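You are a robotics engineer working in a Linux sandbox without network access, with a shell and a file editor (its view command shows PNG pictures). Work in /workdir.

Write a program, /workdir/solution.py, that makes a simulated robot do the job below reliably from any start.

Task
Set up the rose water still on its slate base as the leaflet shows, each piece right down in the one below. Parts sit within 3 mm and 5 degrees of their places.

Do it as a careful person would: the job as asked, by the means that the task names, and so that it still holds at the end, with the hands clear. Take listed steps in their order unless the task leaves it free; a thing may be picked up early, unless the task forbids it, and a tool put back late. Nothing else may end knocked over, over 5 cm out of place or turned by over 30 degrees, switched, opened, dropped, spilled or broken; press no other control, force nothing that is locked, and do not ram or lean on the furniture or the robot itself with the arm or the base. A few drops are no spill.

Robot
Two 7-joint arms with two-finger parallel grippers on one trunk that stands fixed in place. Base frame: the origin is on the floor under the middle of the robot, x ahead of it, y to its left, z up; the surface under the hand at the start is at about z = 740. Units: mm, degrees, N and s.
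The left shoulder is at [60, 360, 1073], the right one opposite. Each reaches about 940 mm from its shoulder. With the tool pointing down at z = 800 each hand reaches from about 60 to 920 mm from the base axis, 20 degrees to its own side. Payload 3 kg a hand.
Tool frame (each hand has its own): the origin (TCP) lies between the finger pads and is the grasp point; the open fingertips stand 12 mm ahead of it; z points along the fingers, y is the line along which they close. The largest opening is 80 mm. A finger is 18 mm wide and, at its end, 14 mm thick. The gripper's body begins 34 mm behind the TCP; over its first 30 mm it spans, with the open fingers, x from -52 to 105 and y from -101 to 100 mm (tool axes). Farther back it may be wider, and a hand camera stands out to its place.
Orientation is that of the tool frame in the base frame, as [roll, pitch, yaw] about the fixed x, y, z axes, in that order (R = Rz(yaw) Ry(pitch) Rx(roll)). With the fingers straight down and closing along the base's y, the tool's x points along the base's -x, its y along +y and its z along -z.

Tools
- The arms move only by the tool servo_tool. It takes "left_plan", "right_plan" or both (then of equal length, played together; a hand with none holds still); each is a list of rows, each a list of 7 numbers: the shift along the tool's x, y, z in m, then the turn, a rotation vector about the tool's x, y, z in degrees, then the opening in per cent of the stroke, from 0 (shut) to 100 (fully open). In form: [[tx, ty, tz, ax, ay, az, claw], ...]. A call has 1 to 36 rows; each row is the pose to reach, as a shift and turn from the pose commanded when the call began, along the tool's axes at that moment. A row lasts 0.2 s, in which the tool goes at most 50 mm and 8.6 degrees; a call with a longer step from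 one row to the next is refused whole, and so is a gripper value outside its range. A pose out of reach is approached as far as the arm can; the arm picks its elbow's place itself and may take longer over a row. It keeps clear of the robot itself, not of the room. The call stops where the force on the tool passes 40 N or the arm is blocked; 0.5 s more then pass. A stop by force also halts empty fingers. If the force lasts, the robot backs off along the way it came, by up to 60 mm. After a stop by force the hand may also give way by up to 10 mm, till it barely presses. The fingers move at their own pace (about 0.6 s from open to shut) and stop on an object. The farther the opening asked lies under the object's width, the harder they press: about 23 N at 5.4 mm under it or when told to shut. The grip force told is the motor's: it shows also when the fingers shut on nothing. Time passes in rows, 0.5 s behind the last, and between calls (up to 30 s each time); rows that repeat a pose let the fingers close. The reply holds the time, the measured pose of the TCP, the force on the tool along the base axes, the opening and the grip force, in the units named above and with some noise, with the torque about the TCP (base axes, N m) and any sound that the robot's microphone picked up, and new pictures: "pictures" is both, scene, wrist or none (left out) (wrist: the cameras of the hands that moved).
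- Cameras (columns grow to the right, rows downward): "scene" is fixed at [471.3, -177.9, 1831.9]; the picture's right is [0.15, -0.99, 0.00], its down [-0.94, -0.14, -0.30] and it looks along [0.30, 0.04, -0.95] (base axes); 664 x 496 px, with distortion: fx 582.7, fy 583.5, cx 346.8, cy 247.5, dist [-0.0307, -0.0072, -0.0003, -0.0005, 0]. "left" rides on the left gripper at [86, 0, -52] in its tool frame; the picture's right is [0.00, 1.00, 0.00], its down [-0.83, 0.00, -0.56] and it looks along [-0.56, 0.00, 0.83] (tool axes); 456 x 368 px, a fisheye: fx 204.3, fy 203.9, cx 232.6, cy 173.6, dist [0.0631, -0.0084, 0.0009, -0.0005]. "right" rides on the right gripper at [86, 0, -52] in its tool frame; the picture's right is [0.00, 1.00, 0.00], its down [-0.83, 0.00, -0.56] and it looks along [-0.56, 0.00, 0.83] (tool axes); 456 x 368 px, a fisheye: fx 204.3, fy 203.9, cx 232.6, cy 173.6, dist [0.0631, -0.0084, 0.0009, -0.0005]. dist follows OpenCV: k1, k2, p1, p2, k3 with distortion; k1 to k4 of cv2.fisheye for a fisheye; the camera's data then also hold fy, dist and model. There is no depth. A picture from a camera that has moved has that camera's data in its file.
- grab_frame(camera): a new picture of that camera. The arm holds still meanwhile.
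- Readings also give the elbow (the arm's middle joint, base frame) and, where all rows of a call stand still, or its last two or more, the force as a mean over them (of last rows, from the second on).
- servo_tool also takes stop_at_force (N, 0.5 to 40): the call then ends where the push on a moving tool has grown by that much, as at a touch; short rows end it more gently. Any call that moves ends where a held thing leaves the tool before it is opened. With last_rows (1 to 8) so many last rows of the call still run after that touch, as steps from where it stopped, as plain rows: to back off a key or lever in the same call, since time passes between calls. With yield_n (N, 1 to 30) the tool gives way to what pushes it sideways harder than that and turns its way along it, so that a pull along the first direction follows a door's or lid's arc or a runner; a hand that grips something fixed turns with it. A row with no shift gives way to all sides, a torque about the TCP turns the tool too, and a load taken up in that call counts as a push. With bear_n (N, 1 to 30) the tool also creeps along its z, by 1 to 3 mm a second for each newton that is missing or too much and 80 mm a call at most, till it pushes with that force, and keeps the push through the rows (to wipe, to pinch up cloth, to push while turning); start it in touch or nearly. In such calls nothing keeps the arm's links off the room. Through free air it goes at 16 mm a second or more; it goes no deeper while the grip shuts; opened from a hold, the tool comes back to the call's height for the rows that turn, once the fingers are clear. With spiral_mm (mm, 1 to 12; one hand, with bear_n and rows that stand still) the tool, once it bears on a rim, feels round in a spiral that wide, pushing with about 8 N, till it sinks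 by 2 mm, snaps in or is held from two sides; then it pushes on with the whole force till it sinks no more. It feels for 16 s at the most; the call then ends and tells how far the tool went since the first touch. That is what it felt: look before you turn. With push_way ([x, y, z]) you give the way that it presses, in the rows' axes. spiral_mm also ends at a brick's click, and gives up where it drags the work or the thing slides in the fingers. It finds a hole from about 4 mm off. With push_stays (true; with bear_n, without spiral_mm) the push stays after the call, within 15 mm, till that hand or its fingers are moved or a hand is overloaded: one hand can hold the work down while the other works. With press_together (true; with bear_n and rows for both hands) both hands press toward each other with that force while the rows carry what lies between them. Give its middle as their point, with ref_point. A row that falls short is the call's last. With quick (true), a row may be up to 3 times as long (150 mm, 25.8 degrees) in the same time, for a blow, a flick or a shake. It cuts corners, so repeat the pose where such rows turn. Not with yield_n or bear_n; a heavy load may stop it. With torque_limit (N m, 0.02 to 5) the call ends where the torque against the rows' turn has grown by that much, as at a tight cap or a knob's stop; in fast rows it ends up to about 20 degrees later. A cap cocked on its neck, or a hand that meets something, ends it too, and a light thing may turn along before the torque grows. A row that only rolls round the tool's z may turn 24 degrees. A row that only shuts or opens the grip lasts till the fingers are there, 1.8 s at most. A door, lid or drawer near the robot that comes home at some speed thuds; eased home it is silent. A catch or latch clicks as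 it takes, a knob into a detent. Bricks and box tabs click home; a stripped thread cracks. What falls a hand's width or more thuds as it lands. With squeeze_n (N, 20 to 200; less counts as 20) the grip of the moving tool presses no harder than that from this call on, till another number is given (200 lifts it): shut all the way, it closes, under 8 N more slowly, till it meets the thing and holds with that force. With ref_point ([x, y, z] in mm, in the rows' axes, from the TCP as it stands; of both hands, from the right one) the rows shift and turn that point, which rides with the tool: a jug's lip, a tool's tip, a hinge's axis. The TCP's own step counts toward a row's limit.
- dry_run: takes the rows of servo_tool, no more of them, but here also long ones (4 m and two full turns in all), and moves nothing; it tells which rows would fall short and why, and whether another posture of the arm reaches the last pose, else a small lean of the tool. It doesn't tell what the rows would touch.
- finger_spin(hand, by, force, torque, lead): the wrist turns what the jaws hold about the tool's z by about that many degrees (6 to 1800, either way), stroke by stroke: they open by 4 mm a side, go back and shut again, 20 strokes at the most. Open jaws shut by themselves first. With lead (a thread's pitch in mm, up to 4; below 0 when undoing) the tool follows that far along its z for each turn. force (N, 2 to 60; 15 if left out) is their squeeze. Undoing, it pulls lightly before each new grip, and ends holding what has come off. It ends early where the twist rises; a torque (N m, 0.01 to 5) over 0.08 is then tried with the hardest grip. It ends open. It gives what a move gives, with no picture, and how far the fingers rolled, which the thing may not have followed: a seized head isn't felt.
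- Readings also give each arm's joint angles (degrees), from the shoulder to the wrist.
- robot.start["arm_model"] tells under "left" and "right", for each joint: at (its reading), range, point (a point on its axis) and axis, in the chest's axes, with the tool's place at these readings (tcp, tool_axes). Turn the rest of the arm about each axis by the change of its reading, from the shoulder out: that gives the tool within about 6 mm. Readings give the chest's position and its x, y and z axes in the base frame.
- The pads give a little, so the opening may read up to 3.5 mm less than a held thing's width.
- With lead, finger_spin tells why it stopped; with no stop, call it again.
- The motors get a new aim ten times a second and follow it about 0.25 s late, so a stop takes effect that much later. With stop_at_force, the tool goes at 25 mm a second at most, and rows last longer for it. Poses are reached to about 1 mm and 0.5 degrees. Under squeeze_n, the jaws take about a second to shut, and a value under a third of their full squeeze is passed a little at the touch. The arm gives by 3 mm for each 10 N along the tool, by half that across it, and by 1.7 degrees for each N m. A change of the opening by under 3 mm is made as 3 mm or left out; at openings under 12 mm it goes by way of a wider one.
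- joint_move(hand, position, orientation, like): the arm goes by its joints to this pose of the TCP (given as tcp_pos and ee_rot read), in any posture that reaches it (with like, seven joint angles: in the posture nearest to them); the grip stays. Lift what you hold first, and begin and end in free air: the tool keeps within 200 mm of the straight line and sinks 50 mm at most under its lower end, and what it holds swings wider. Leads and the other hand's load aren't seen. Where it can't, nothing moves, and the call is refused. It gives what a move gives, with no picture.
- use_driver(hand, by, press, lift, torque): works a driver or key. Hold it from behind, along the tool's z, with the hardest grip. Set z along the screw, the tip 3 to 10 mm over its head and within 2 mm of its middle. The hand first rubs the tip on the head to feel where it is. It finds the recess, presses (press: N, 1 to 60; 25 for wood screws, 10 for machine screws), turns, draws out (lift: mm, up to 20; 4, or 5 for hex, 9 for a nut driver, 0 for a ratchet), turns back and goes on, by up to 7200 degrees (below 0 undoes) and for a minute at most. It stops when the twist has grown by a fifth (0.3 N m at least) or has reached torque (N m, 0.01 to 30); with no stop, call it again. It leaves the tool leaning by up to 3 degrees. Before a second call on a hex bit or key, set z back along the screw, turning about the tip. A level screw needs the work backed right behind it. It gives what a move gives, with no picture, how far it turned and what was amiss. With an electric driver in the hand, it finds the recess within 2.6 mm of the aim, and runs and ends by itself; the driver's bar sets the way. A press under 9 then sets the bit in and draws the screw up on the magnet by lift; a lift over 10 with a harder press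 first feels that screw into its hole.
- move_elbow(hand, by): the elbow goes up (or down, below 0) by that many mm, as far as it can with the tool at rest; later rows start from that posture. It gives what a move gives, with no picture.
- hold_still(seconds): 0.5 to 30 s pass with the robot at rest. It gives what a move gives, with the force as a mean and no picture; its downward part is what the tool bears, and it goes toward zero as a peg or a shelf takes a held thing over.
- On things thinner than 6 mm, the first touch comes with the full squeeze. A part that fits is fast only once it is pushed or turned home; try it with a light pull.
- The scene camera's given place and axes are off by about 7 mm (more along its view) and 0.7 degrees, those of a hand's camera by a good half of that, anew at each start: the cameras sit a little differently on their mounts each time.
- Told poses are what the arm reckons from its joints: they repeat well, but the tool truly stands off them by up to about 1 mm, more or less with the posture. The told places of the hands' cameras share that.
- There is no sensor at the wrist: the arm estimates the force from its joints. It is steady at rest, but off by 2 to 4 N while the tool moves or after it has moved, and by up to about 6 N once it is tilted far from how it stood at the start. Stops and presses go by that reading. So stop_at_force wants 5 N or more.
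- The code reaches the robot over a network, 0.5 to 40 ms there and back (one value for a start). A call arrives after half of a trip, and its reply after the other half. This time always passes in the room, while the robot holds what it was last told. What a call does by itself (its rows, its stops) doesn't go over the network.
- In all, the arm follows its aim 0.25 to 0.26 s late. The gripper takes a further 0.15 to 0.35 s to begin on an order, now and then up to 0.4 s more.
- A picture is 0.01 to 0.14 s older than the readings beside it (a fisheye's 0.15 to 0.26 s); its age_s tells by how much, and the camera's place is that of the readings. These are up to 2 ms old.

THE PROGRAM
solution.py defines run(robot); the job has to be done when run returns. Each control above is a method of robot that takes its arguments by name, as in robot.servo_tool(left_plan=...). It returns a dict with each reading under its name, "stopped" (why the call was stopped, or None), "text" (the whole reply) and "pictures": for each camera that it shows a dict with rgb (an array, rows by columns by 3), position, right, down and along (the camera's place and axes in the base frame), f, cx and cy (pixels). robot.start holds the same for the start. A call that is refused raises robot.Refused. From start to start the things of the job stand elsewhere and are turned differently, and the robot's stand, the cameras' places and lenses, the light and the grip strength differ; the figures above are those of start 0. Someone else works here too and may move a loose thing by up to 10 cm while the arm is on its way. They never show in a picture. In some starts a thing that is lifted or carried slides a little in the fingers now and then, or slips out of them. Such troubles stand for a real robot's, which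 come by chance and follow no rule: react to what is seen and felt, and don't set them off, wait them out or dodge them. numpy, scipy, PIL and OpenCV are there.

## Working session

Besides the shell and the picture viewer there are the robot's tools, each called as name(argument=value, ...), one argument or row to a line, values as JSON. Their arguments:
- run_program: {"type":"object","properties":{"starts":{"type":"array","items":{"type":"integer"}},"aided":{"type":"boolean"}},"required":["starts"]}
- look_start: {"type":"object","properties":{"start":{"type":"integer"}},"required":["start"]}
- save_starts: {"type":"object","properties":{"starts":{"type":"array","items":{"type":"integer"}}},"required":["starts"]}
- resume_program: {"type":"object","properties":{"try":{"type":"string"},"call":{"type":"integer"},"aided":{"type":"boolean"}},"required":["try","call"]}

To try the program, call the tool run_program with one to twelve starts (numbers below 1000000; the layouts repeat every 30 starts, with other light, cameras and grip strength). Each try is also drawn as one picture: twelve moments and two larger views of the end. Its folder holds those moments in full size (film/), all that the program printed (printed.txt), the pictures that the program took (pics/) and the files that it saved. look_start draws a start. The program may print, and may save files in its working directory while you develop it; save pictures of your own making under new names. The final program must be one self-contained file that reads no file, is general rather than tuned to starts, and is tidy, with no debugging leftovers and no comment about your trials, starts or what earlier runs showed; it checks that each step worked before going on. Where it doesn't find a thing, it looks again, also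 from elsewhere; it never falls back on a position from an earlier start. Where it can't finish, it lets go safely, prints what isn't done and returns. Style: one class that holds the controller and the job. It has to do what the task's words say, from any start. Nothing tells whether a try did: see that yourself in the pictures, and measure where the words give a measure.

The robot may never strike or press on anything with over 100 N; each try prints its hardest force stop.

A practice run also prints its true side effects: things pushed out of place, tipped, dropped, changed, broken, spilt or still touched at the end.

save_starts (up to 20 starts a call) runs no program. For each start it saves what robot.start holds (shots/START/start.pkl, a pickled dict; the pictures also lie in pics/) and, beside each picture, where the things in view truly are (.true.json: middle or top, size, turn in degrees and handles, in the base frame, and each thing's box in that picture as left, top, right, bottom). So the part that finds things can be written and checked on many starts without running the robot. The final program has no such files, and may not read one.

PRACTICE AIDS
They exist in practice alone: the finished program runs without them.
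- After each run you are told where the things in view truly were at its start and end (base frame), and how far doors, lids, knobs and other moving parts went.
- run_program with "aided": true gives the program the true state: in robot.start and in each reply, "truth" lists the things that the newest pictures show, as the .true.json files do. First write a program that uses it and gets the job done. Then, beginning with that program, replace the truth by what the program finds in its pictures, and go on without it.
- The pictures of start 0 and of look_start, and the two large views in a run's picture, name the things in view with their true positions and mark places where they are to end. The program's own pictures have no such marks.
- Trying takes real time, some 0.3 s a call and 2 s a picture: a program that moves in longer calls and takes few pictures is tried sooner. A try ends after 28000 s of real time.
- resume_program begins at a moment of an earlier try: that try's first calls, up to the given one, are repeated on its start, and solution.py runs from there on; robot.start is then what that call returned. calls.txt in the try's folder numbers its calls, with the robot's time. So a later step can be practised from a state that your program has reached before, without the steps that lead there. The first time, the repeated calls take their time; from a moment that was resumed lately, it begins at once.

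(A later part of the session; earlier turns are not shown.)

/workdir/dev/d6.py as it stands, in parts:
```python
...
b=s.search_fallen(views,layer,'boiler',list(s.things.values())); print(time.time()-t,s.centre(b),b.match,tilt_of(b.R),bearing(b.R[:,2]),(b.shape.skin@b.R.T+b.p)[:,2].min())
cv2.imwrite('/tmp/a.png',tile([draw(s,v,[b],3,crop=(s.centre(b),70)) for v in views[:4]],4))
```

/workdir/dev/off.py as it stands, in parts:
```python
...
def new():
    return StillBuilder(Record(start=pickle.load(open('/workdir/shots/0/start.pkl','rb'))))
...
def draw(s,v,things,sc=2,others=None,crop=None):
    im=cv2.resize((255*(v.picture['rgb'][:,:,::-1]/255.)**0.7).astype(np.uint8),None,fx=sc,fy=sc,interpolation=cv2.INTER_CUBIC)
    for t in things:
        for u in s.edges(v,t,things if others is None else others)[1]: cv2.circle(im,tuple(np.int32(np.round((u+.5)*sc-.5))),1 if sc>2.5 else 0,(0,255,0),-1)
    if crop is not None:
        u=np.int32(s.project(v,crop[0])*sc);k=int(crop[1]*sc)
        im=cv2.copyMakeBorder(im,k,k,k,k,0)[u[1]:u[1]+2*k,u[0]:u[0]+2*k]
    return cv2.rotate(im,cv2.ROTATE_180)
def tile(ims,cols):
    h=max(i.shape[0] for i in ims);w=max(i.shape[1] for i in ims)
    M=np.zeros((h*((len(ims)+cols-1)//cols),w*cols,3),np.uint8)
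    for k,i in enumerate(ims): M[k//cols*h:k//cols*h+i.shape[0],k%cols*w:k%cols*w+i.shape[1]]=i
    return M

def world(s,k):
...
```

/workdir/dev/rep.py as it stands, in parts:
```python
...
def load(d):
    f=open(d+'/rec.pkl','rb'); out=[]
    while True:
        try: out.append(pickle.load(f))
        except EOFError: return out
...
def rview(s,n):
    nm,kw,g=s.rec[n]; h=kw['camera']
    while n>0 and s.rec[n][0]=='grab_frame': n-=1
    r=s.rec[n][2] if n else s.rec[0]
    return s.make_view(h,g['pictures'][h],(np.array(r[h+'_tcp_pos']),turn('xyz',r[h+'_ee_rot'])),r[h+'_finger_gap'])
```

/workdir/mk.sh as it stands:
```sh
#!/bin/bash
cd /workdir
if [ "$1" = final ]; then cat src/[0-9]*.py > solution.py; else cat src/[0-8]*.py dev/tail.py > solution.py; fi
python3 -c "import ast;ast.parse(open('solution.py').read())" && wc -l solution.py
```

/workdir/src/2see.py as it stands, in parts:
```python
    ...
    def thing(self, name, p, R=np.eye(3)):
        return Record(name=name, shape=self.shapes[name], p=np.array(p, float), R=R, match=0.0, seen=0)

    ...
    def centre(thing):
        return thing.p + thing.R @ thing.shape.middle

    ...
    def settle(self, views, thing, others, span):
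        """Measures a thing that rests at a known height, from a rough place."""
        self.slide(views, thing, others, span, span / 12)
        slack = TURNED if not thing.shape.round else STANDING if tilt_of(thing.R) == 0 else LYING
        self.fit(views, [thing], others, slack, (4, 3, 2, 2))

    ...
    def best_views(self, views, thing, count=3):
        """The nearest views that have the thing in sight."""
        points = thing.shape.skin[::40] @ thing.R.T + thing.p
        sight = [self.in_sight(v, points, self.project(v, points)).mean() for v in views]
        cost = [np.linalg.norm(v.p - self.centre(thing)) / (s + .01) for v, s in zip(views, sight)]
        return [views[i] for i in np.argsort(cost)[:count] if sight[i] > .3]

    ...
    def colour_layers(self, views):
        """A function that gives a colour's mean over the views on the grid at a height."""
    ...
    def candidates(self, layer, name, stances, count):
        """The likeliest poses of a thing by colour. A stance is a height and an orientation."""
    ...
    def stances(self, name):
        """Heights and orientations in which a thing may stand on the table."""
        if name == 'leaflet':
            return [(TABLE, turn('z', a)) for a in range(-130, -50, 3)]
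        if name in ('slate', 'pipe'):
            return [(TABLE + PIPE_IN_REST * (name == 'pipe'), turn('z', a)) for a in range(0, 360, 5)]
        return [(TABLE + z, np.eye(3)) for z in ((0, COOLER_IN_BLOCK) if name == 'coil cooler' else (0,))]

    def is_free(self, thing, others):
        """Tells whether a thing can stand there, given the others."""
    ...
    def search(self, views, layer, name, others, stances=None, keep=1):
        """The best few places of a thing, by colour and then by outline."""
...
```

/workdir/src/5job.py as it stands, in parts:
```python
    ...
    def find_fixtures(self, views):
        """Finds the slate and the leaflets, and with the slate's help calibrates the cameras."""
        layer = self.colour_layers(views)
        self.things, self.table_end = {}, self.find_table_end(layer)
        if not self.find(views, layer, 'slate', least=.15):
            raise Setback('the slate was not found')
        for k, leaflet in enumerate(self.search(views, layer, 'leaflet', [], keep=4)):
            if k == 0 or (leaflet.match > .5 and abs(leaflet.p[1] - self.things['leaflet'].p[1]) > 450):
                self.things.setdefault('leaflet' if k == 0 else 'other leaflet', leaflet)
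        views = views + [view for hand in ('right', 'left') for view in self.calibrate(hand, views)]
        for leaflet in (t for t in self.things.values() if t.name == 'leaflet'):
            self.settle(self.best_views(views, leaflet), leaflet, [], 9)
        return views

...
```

resume_program(
  try="015_start8",
  call=223,
  aided=true,
)

```text
start 8: the program ran to its end; ended at 513 s after 39 calls; force stops 0; side effects: none; picture: runs/016_start8/film.png
truly, at the start (base frame, mm): slate base middle [768.0, -15.0, 754.0], turned -88.0 degrees; tea light middle [735.0, 225.0, 748.0], turned 61.0 degrees; stove sleeve middle [617.0, 143.0, 762.0], turned -54.0 degrees; copper boiler middle [617.0, 283.0, 786.0], turned -126.0 degrees; petal column middle [908.0, 110.0, 768.0], turned -52.0 degrees; onion head middle [780.0, 395.0, 770.0], turned 141.0 degrees; rose water bottle middle [600.0, 31.0, 782.0], turned 101.0 degrees; coil cooler middle [638.0, -163.0, 802.0], turned -95.0 degrees; swan neck pipe middle [749.0, -240.0, 802.0], turned -81.0 degrees; cooler block middle [638.0, -163.0, 753.0], turned -95.0 degrees; pipe rest middle [749.0, -239.0, 777.0], turned -81.0 degrees; name plate middle [660.0, 500.0, 765.0], turned -90.0 degrees; plate block middle [660.0, 500.0, 750.0], turned -90.0 degrees; rose head middle [651.0, 606.0, 788.0], turned -50.0 degrees; glass dome middle [800.0, 555.0, 822.0], turned -90.0 degrees
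truly, at the end (base frame, mm): slate base middle [768.0, -15.0, 754.0], turned -88.0 degrees; stove sleeve middle [767.0, 40.0, 778.0], turned -89.0 degrees; copper boiler middle [768.0, 40.0, 839.0], turned -30.0 degrees; petal column middle [768.0, 40.0, 903.0], turned -68.0 degrees; onion head middle [768.0, 41.0, 951.0], turned 142.0 degrees; rose water bottle middle [772.0, -80.0, 798.0], turned 158.0 degrees; coil cooler middle [772.0, -80.0, 877.0], turned -96.0 degrees; swan neck pipe middle [770.0, -20.0, 966.0], turned -88.0 degrees; rose head middle [651.0, 606.0, 788.0], turned -50.0 degrees; name plate middle [660.0, 501.0, 765.0], turned -90.0 degrees; plate block middle [660.0, 501.0, 750.0], turned -90.0 degrees; rose block middle [650.0, 605.0, 755.0], turned -90.0 degrees; cooler block middle [638.0, -163.0, 753.0], turned -95.0 degrees
remaining []
```

```bash
cd /workdir/dev; cat ../runs/016_start8/log.txt; sed -n '/bottle plan/,/slipped/p' ../runs/015_start11/log.txt; grep -h "load " ../runs/0*/log.txt | python3 -c "
import sys,re,numpy as np
for l in sys.stdin:
    D=np.array(re.search(r'd\[(.*?)\]',l)[1].split(),float)
    if np.linalg.norm(D)>3.5: print(l.strip())"
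```

```text
  0/ 0  450s coil c plan   [637.9 -163.2 750.0] right lean 0 cost 0.0 yaw 108->108 
  3/ 1  455s coil c hover  d[-0.0 -0.0 -0.0] r[0.0 0.0 -0.0] m0.73 n216
  7/ 3  461s coil c grip   d[0.7 0.3 -0.0] r[0.0 -0.0 -0.0] m0.63 n146 at[638.5 -162.9 750.0] gap 67.8 52.4 F 0 27
 12/ 5  466s coil c load   d[-0.1 0.7 -2.6] r[0.5 0.1 0.0] m0.72 n194
 12/ 5  466s bottle seat   d[1.1 0.5 -0.0] r[0.0 -0.0 0.0] m0.74 n306
 14/ 5  473s coil c press  d[-0.3 0.7 0.8] r[0.0 0.3 -0.0] m0.63 n146
 17/ 6  476s coil c placed d[0.6 1.5 0.6] r[0.9 -0.5 0.0] m0.72 n248 at[772.9 -78.9 825.3]
 17/ 6  476s pipe   plan   [749.0 -240.3 752.0] right lean 5 cost 0.5 yaw 96->90 
 19/ 7  478s pipe   hover  d[0.7 0.8 -0.0] r[0.0 0.0 -0.1] m0.77 n171
 22/ 8  484s pipe   grip   d[0.1 0.0 0.0] r[0.0 0.0 -0.2] m0.65 n78 at[749.7 -239.4 752.0] gap 67.8 7.8 F 0 27
 28/10  494s onion  seat   d[-0.2 0.1 0.0] r[-0.0 0.0 0.0] m0.58 n255
 28/10  494s coil c seat   d[-0.1 -0.6 0.0] r[0.0 -0.0 0.0] m0.73 n430
 29/11  494s !! watch [-0.7 -0.8 -2.8  0.1 -0.1 -0. ]
 29/11  494s pipe   load   d[-0.1 -0.0 2.0] r[0.1 0.0 0.0] m0.78 n327
 31/11  502s pipe   press  d[-0.5 0.2 1.4] r[0.1 0.1 0.4] m0.65 n78
 33/13  502s !! watch [-0.1 -0.2 -2.8  0.2 -0.1  0.2]
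 33/13  502s pipe   load   d[0.2 0.4 0.1] r[-0.0 -0.1 0.1] m0.71 n325
 37/15  506s !! watch [-0.1 -0.2 -2.8  0.2 -0.   0.2]
 37/15  506s pipe   placed d[-1.5 0.3 0.9] r[0.4 0.9 0.6] m0.78 n386 at[769.0 -19.5 917.1]
cpu 3 {'left': [-1.07, -3.15, 0.92, -0.73, 0.42, 0.27], 'right': [3.83, 0.34, -10.21, -0.04, -0.19, 0.32]}
213/78  399s bottle plan   [624.5 13.0 740.0] left lean 6 cost 0.2 yaw -24->-24 
215/79  402s bottle hover  d[-1.8 0.2 0.0] r[-0.0 0.0 -0.0] m0.68 n193
219/81  409s bottle grip   d[0.2 0.5 -0.0] r[-0.1 0.0 -0.0] m0.61 n130 at[622.9 13.7 740.0] gap 53.3 73.4 F 30 0
   call 221 stopped in row 11 (left hand): the held thing left the tool; the commanded pose is now the measured one
221/81  413s !! the bottle slipped out of the fingers
239/89  434s bottle plan   [633.6 266.2 771.1] left lean -47 cost 18.6 yaw 35->-2 [820.0 280.0 740.0]
242/90  456s bottle hover  d[3.2 3.9 -0.4] r[0.8 -0.9 0.5] m0.56 n218
245/91  465s bottle grip   d[0.4 -0.5 -0.1] r[0.0 -0.0 0.0] m0.35 n111 at[637.2 269.6 770.6] gap 53.6 79.9 F 30 0
248/92  471s bottle load   d[0.6 -0.5 -3.5] r[-0.2 -0.2 0.0] m0.44 n140
252/92  482s bottle plan   [820.3 280.2 740.0] left lean 6 cost 0.2 yaw -12->-12 
255/93  485s bottle hover  d[1.4 0.6 0.0] r[-0.0 0.0 0.0] m0.59 n192
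259/95  493s bottle grip   d[-0.3 -0.3 -0.0] r[-0.0 0.0 0.0] m0.70 n128 at[821.3 280.4 740.0] gap 53.3 79.9 F 30 0
266/98  502s bottle load   d[-0.5 -0.0 0.2] r[0.0 0.2 0.0] m0.66 n128
266/98  502s large  seat   d[-1.8 0.0 0.5] r[0.2 1.4 -0.0] m0.68 n356
268/98  509s bottle press  d[0.7 0.1 -0.2] r[-0.0 -0.2 0.0] m0.70 n128
271/99  512s bottle placed d[2.4 -0.6 1.4] r[-0.4 -2.8 0.0] m0.67 n192 at[735.9 17.2 757.9]
271/99  512s coil c plan   [664.8 -327.2 740.0] right lean -0 cost 0.0 yaw 48->48 
274/100  519s coil c hover  d[-0.0 2.0 -0.0] r[0.0 -0.0 0.0] m0.68 n247
278/102  525s coil c grip   d[0.6 0.0 0.0] r[-0.0 -0.0 -0.0] m0.57 n219 at[665.4 -325.2 740.0] gap 68.0 53.3 F 0 30
285/105  535s coil c load   d[-0.5 -0.5 0.4] r[-0.1 0.1 0.0] m0.63 n219
285/105  535s bottle seat   d[2.3 -0.5 -0.0] r[0.0 -0.0 0.0] m0.61 n442
287/105  542s coil c press  d[-0.1 -0.4 0.5] r[-0.1 0.1 0.0] m0.57 n219
290/106  546s coil c placed d[1.5 -0.6 -0.7] r[-0.4 -0.7 0.0] m0.73 n247 at[738.0 16.8 824.5]
290/106  546s pipe   plan   [750.9 -236.9 752.0] right lean 17 cost 3.9 yaw 92->10 
292/107  548s pipe   hover  d[0.2 6.0 -0.0] r[-0.0 0.0 -0.8] m0.61 n171
295/108  554s pipe   grip   d[0.3 0.0 -0.0] r[0.0 -0.0 0.1] m0.43 n80 at[751.4 -230.8 752.0] gap 68.0 7.6 F 0 30
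301/110  565s onion  seat   d[1.2 -0.6 -0.0] r[-0.0 0.0 0.0] m0.54 n313
301/110  565s coil c seat   d[-0.5 0.3 0.0] r[0.0 0.0 -0.0] m0.68 n363
302/111  565s !! watch [ 0.3  0.4 -0.1  0.  -0.   0.3]
302/111  565s pipe   load   d[-5.2 -1.3 0.8] r[-0.1 0.4 0.3] m0.72 n333
304/111  573s pipe   press  d[-0.2 0.0 0.9] r[-0.3 0.2 -0.0] m0.43 n80
306/113  573s !! watch [ 0.   0.7  0.4  0.  -0.   0.3]
306/113  573s pipe   load   d[-0.7 -0.4 -1.8] r[0.1 -0.8 0.0] m0.65 n335
310/115  576s !! watch [ 0.1  0.9  0.4  0.1 -0.   0.3]
310/115  576s pipe   placed d[-0.6 1.7 -0.4] r[2.5 0.4 0.4] m0.75 n382 at[794.3 26.8 916.4]
cpu 69 {'left': [-0.86, -5.04, -5.9, 0.21, 0.36, -0.24], 'right': [7.98, 2.18, -0.21, 0.01, -0.09, 0.47]}
243/79  440s pipe   load   d[-0.1 -8.5 1.2] r[-6.8 -0.2 -0.9] m0.52 n101
248/80  449s pipe   load   d[-2.6 31.4 -10.3] r[24.8 1.7 2.4] m0.60 n73
248/92  471s bottle load   d[0.6 -0.5 -3.5] r[-0.2 -0.2 0.0] m0.44 n140
302/111  565s pipe   load   d[-5.2 -1.3 0.8] r[-0.1 0.4 0.3] m0.72 n333
```

```bash
cd /workdir/dev; python3 res.py 015_start8 223 "
def _ts(s,a):
    if not s._first: raise SystemExit
    s._first=False
_Res.take_stock=_ts
_r=run
def run(robot):
    try: _r(robot)
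    except SystemExit: pass
"
```

```text
1528 solution.py
```

resume_program(
  try="015_start8",
  call=223,
  aided=true,
)

```text
start 8: the program ran to its end; ended at 514 s after 41 calls; force stops 0; side effects: none; picture: runs/017_start8/film.png
truly, at the start (base frame, mm): slate base middle [768.0, -15.0, 754.0], turned -88.0 degrees; tea light middle [735.0, 225.0, 748.0], turned 61.0 degrees; stove sleeve middle [617.0, 143.0, 762.0], turned -54.0 degrees; copper boiler middle [617.0, 283.0, 786.0], turned -126.0 degrees; petal column middle [908.0, 110.0, 768.0], turned -52.0 degrees; onion head middle [780.0, 395.0, 770.0], turned 141.0 degrees; rose water bottle middle [600.0, 31.0, 782.0], turned 101.0 degrees; coil cooler middle [638.0, -163.0, 802.0], turned -95.0 degrees; swan neck pipe middle [749.0, -240.0, 802.0], turned -81.0 degrees; cooler block middle [638.0, -163.0, 753.0], turned -95.0 degrees; pipe rest middle [749.0, -239.0, 777.0], turned -81.0 degrees; name plate middle [660.0, 500.0, 765.0], turned -90.0 degrees; plate block middle [660.0, 500.0, 750.0], turned -90.0 degrees; rose head middle [651.0, 606.0, 788.0], turned -50.0 degrees; glass dome middle [800.0, 555.0, 822.0], turned -90.0 degrees
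truly, at the end (base frame, mm): slate base middle [768.0, -15.0, 754.0], turned -88.0 degrees; stove sleeve middle [767.0, 40.0, 778.0], turned -89.0 degrees; copper boiler middle [768.0, 40.0, 839.0], turned -30.0 degrees; petal column middle [768.0, 40.0, 903.0], turned -68.0 degrees; onion head middle [768.0, 40.0, 951.0], turned 142.0 degrees; rose water bottle middle [772.0, -80.0, 798.0], turned 158.0 degrees; coil cooler middle [772.0, -80.0, 877.0], turned -95.0 degrees; swan neck pipe middle [770.0, -20.0, 966.0], turned -88.0 degrees; rose head middle [651.0, 606.0, 788.0], turned -50.0 degrees; name plate middle [660.0, 501.0, 765.0], turned -90.0 degrees; plate block middle [660.0, 501.0, 750.0], turned -90.0 degrees; rose block middle [650.0, 605.0, 755.0], turned -90.0 degrees; cooler block middle [637.0, -163.0, 753.0], turned -95.0 degrees
remaining []
```

```bash
cd /workdir; head -12 runs/017_start8/log.txt; ls runs | tail -4; wc -l src/*.py
```

```text
  0/ 0  450s coil c plan   [637.9 -163.2 750.0] right lean -0 cost 0.0 yaw 48->48 
  2/ 1  452s coil c hover  d[0.5 0.3 -0.0] r[0.0 -0.0 -0.0] m0.76 n219
  6/ 3  458s coil c grip   d[-0.8 0.4 -0.0] r[-0.0 -0.1 -0.0] m0.62 n192 at[637.6 -162.5 750.0] gap 67.8 53.5 F 0 27
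 13/ 6  466s coil c load   d[0.2 0.2 -0.2] r[0.1 -0.2 0.0] m0.70 n225
 13/ 6  466s bottle seat   d[0.8 0.6 -0.0] r[0.0 -0.0 0.0] m0.76 n435
 15/ 6  473s coil c press  d[0.6 0.2 0.2] r[-0.1 -0.1 0.0] m0.62 n192
 18/ 7  477s coil c placed d[0.3 0.4 -0.1] r[0.1 -0.3 0.0] m0.77 n248 at[772.3 -79.9 824.6]
 18/ 7  477s pipe   plan   [749.0 -240.3 752.0] right lean 5 cost 0.5 yaw 96->90 
 21/ 8  480s pipe   hover  d[0.4 1.2 -0.0] r[-0.0 0.0 -0.1] m0.81 n171
 24/ 9  486s pipe   grip   d[0.0 0.0 0.0] r[0.0 0.0 -0.1] m0.72 n78 at[749.4 -239.2 752.0] gap 67.8 7.8 F 0 26
 30/11  496s onion  seat   d[-0.3 -0.2 -0.0] r[-0.0 -0.0 0.0] m0.60 n255
 30/11  496s coil c seat   d[-0.8 -0.3 -0.0] r[0.0 -0.0 0.0] m0.73 n429
015_start13
015_start8
016_start8
017_start8
  231 src/0head.py
   21 src/1init.py
  408 src/2see.py
  310 src/3plan.py
  112 src/4move.py
  415 src/5job.py
    2 src/9run.py
 1499 total
```

```bash
cd /workdir; sed -n '1,22p' runs/015_start12/log.txt | cut -c1-130; echo ...; sed -n '/ 61\/21/,/ 85\/29/p' runs/015_start12/log.txt | grep -v "there" | cut -c1-130; grep " 61/21.*there" runs/015_start12/log.txt | cut -c1-100; echo; sed -n '/ 42\/17/,/ 87\/33.*!!/p' runs/015_start11/log.txt | grep -v there| cut -c1-130; grep -B3 " 42/17" runs/015_start11/log.txt | cut -c1-130
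```

```text
 33/14   50s slate  there  d[0.0 0.1 -0.0] r[0.0 -0.0 -0.0] m0.83 n505
 33/14   50s boiler found  [619.5 276.5 740.0] m0.66 axis [0.0 0.0 57.3]
 33/14   50s coil c found  [847.5 -194.3 740.0] m0.66 axis [-0.0 0.0 57.3]
 33/14   50s onion  found  [834.2 376.1 740.0] m0.65 axis [-0.0 0.0 57.3]
 33/14   50s rose   found  [638.7 686.5 740.0] m0.53 axis [-0.0 0.0 57.3]
 33/14   50s petal  found  [699.1 415.4 740.0] m0.67 axis [-0.0 -0.0 57.3]
 33/14   50s pipe   found  [734.6 -167.8 752.0] m0.74 axis [0.0 -0.0 57.3]
 33/14   50s stove  found  [745.6 318.8 740.0] m0.72 axis [-0.0 0.0 57.3]
 33/14   50s tea li found  [620.4 97.7 740.0] m0.78 axis [0.0 -0.0 57.3]
 33/14   50s glass  found  [800.9 655.3 740.0] m0.61 axis [-0.0 0.0 57.3]
 33/14   50s cooler found  [629.5 -85.6 740.0] m0.72 axis [0.0 0.0 57.3]
 33/14   50s bottle fallen [997.4 660.9 765.8] m0.52 axis [-34.8 -44.2 11.0]
 36/15   72s boiler hover  d[0.2 -0.2 -0.0] r[0.0 -0.0 0.0] m0.66 n212
 40/17   78s boiler grip   d[0.2 -0.2 0.0] r[0.0 -0.0 0.0] m0.42 n180 at[619.9 276.1 740.0] gap 58.8 80.0 F 27 0
 45/17   90s !! dropped boiler
 46/17   96s !! the left hand found no way
 47/17   99s !! the left hand found no way
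 48/17  102s !! the left hand found no way
 49/17  105s !! the left hand found no way
 50/17  107s !! the left hand found no way
 61/21  123s slate  there  d[0.3 0.5 0.0] r[0.0 0.0 0.1] m0.71 n518
 61/21  123s boiler there  d[0.0 0.0 0.0] r[0.0 0.0 0.0] m0.00 n0
...
 61/21  123s boiler found  [786.3 325.5 740.0] m0.46 axis [-0.0 -0.0 57.3]
 61/21  123s petal  found  [928.1 -201.2 740.0] m0.43 axis [0.0 0.0 57.3]
 61/21  123s bottle found  [646.9 25.2 740.0] m0.51 axis [0.0 0.0 57.3]
 61/21  123s boiler fallen [796.2 301.6 788.5] m0.80 axis [18.8 53.9 -4.7]
 61/21  123s petal  fallen [964.6 -198.0 769.3] m0.50 axis [-54.3 -10.5 15.0]
 61/21  123s tea li plan   [620.4 97.7 740.0] left lean 12 cost 3.4 yaw -24->-24 
 64/22  160s tea li hover  d[2.6 0.8 0.0] r[-0.0 -0.0 0.0] m0.71 n83
 68/24  170s tea li grip   d[-0.8 -0.9 0.0] r[0.0 -0.0 -0.0] m0.40 n49 at[622.3 97.6 740.0] gap 36.5 80.0 F 18 0
 75/27  178s tea li load   d[0.0 0.1 0.3] r[0.0 0.1 0.0] m0.55 n48
 75/27  178s small  seat   d[0.4 0.6 -0.0] r[-0.0 0.0 -0.0] m0.64 n289
 77/27  183s tea li press  d[0.2 -0.6 0.9] r[0.1 0.2 -0.0] m0.40 n49
 80/28  186s tea li placed d[-1.2 1.3 1.7] r[0.1 -0.0 0.0] m0.90 n67 at[764.3 170.1 757.7]
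 80/28  186s stove  plan   [745.6 318.8 740.0] left lean -24 cost 6.4 yaw -170->-192 
 82/29  192s stove  hover  d[-1.3 0.7 -0.0] r[-0.0 0.0 -0.0] m0.54 n198
 85/29  202s !! the hand met something on its way down to the stove sleeve
 61/21  123s slate  there  d[0.3 0.5 0.0] r[0.0 0.0 0.1] m0.71 n518
 61/21  123s boiler there  d[0.0 0.0 0.0] r[0.0 0.0 0.0] m0.00 n0
 61/21  123s coil c there  d[1.5 0.7 0.0] r[-0.0 -0.0 -0.0] m0.64 n601
 61/21  123s onion  there  d[1.9 3.3 0.0] r[-0.0 0.0 -0.0] m0.71 n184
 61/21  123s rose   there  d[0.0 0.0 0.0] r[0.0 0.0 0.0] m0.00 n0
 61/21  123s petal  there  d[0.0 0.0 0.0] r[0.0 0.0 0.0] m0.00 n0
 61/21  123s pipe   there  d[1.3 -0.1 0.0] r[0.0 0.0 0.0] m0.61 n570
 61/21  123s stove  there  d[2.4 2.8 0.0] r[-0.0 0.0 -0.0] m0.90 n41
 61/21  123s tea li there  d[0.9 2.0 0.0] r[-0.0 -0.0 0.0] m0.65 n161
 61/21  123s bottle there  d[0.0 0.0 0.0] r[0.0 0.0 0.0] m0.00 n0
 61/21  123s glass  there  d[0.0 0.0 0.0] r[0.0 0.0 0.0] m0.00 n0
 61/21  123s cooler there  d[2.0 0.7 0.0] r[-0.0 -0.0 -0.1] m0.62 n308

 42/17   75s stove  grip   d[-0.4 -0.2 0.0] r[-0.0 0.0 -0.0] m0.05 n112 at[729.3 138.4 740.0] gap 0.0 79.9 F 21 0
 44/17   79s !! the fingers did not close on the stove sleeve
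 64/25  106s rose   found  [638.3 599.7 740.0] m0.32 axis [0.0 -0.0 57.3]
 64/25  106s stove  found  [646.2 124.4 740.0] m0.63 axis [-0.0 0.0 57.3]
 69/26  139s large  hover  d[-0.4 -1.2 -0.4] r[-0.3 -0.1 0.0] m0.92 n148
 72/27  148s large  grip   d[0.2 1.2 0.0] r[-0.0 0.0 -0.0] m0.49 n116 at[764.9 24.9 755.6] gap 61.9 79.9 F 30 0
 76/28  155s tea li plan   [753.2 -96.3 740.0] left lean 18 cost 6.3 yaw -47->-35 
 78/29  161s tea li hover  d[-1.8 0.5 0.0] r[-0.0 -0.0 -0.0] m0.84 n83
 82/31  170s tea li grip   d[-0.7 0.3 0.0] r[-0.0 0.0 -0.0] m0.67 n55 at[750.7 -95.5 740.0] gap 36.7 79.9 F 18 0
 87/33  176s tea li load   d[0.3 -0.3 -0.6] r[0.1 0.2 0.0] m0.65 n55
 87/33  176s small  seat   d[3.7 -3.6 0.0] r[-0.0 -0.0 0.0] m0.22 n226
 87/33  176s !! the small ring is not where it was
 34/14   50s glass  found  [797.2 554.6 740.0] m0.64 axis [-0.0 0.0 57.3]
 34/14   50s cooler found  [630.1 -186.5 740.0] m0.65 axis [-0.0 -0.0 57.3]
 38/15   67s stove  hover  d[0.9 -1.0 -0.0] r[-0.0 0.0 -0.0] m0.56 n234
 42/17   75s stove  grip   d[-0.4 -0.2 0.0] r[-0.0 0.0 -0.0] m0.05 n112 at[729.3 138.4 740.0] gap 0.0 79.9 F 21 0
```

View /workdir/runs/015_start12/film.png

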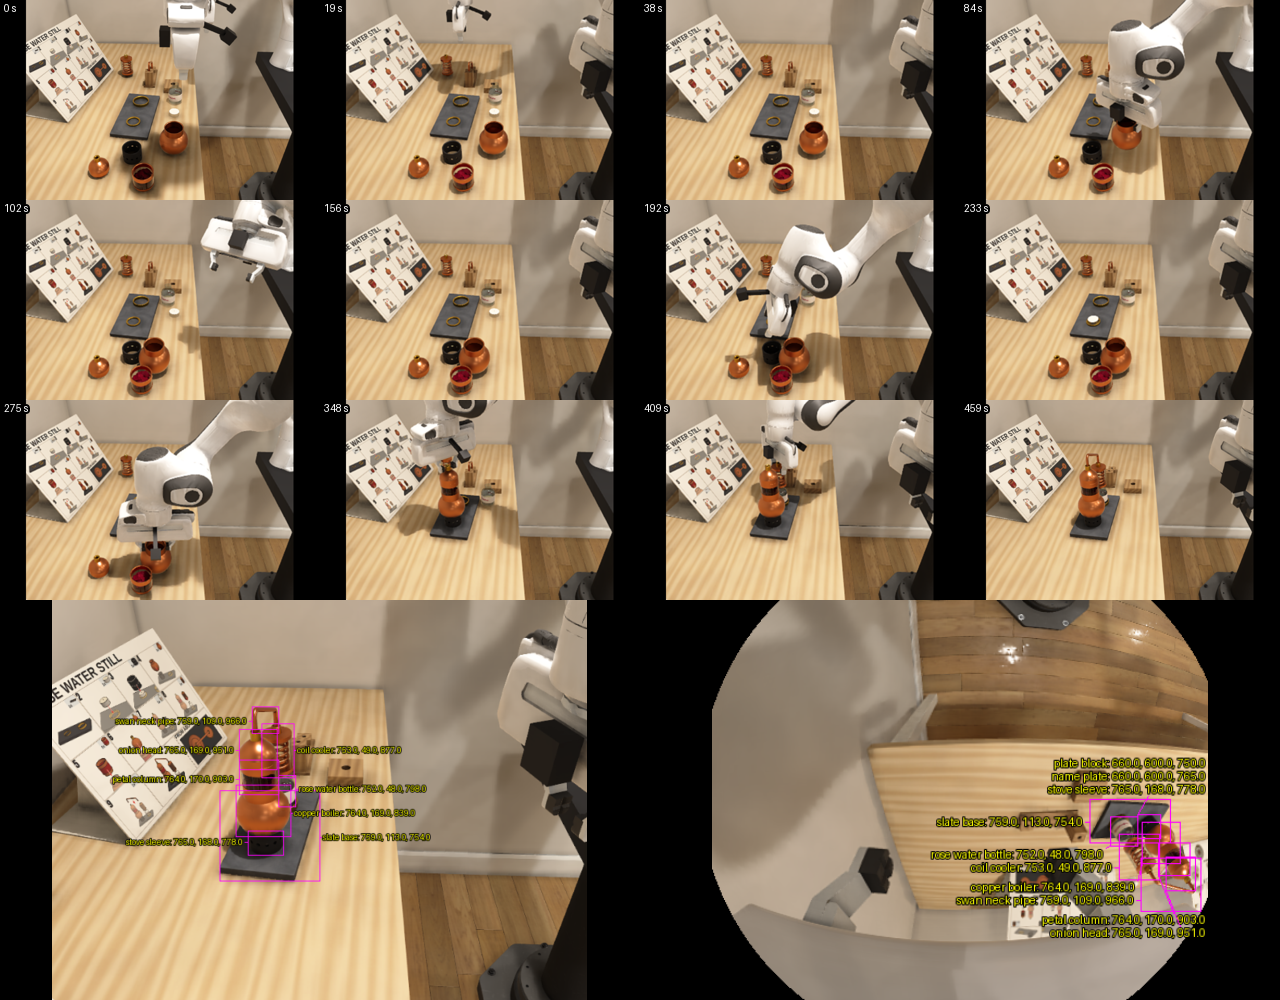

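```bash
cd /workdir/dev; cat > d8.py <<'E'
from rep import *
s=new(); d='/workdir/runs/015_start12'; s.rec=load(d)
l=open(d+'/log.txt').read().strip().split('\n')[-1]; s.mount={h:np.array(v) for h,v in eval(l[l.index('{'):]).items()}
th,s.table_end=pickle.load(open(d+'/world.pkl','rb')); W=world(s,12); s.table_end=-575
for k in ('leaflet','other leaflet'):
    if k in th: W[k]=s.thing(*th[k])
views=[rview(s,n) for n in range(1,34) if s.rec[n][0]=='grab_frame']
layer=s.colour_layers(views); b=W.pop('bottle'); others=[t for k,t in W.items() if k not in('glass dome','cooler block')]
print(list(th))
for c in s.candidates(layer,'bottle',s.stances('bottle'),60)[:40]:
    if s.is_free(c,others) or np.linalg.norm(c.p-b.p)<40: print(c.p,'%.2f'%c.colour,s.is_free(c,others))
near=s.best_views(views,b); s.settle(near,b,others,9); print(b.p,b.match)
for t in s.search(views,layer,'bottle',others,keep=5): print(t.p,t.match,t.colour)
cv2.imwrite('/tmp/a.png',tile([draw(s,v,[b],3,crop=(s.centre(b),60)) for v in near],4))
E
python3 d8.py
```

```text
['slate', 'leaflet', 'small ring', 'large ring', 'coil cooler', 'onion head', 'pipe', 'pipe rest', 'stove sleeve', 'tea light', 'cooler block', 'boiler', 'rose', 'petal column', 'bottle', 'glass dome']
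[948. 528. 740.] 0.47 True
[624.  20. 740.] 0.47 True
[948. 576. 740.] 0.37 True
[952. 620. 740.] 0.37 True
[620.76  18.97 740.  ] 0.1576459682950747
[956.07 612.94 740.  ] 0.3341572319394654 0.36966258
[633.7   26.61 740.  ] 0.25945359185893263 0.46719456
[955.83 538.56 740.  ] 0.2483044130033934 0.46838215
[950.79 583.67 740.  ] 0.26702752220169573 0.37442872
```

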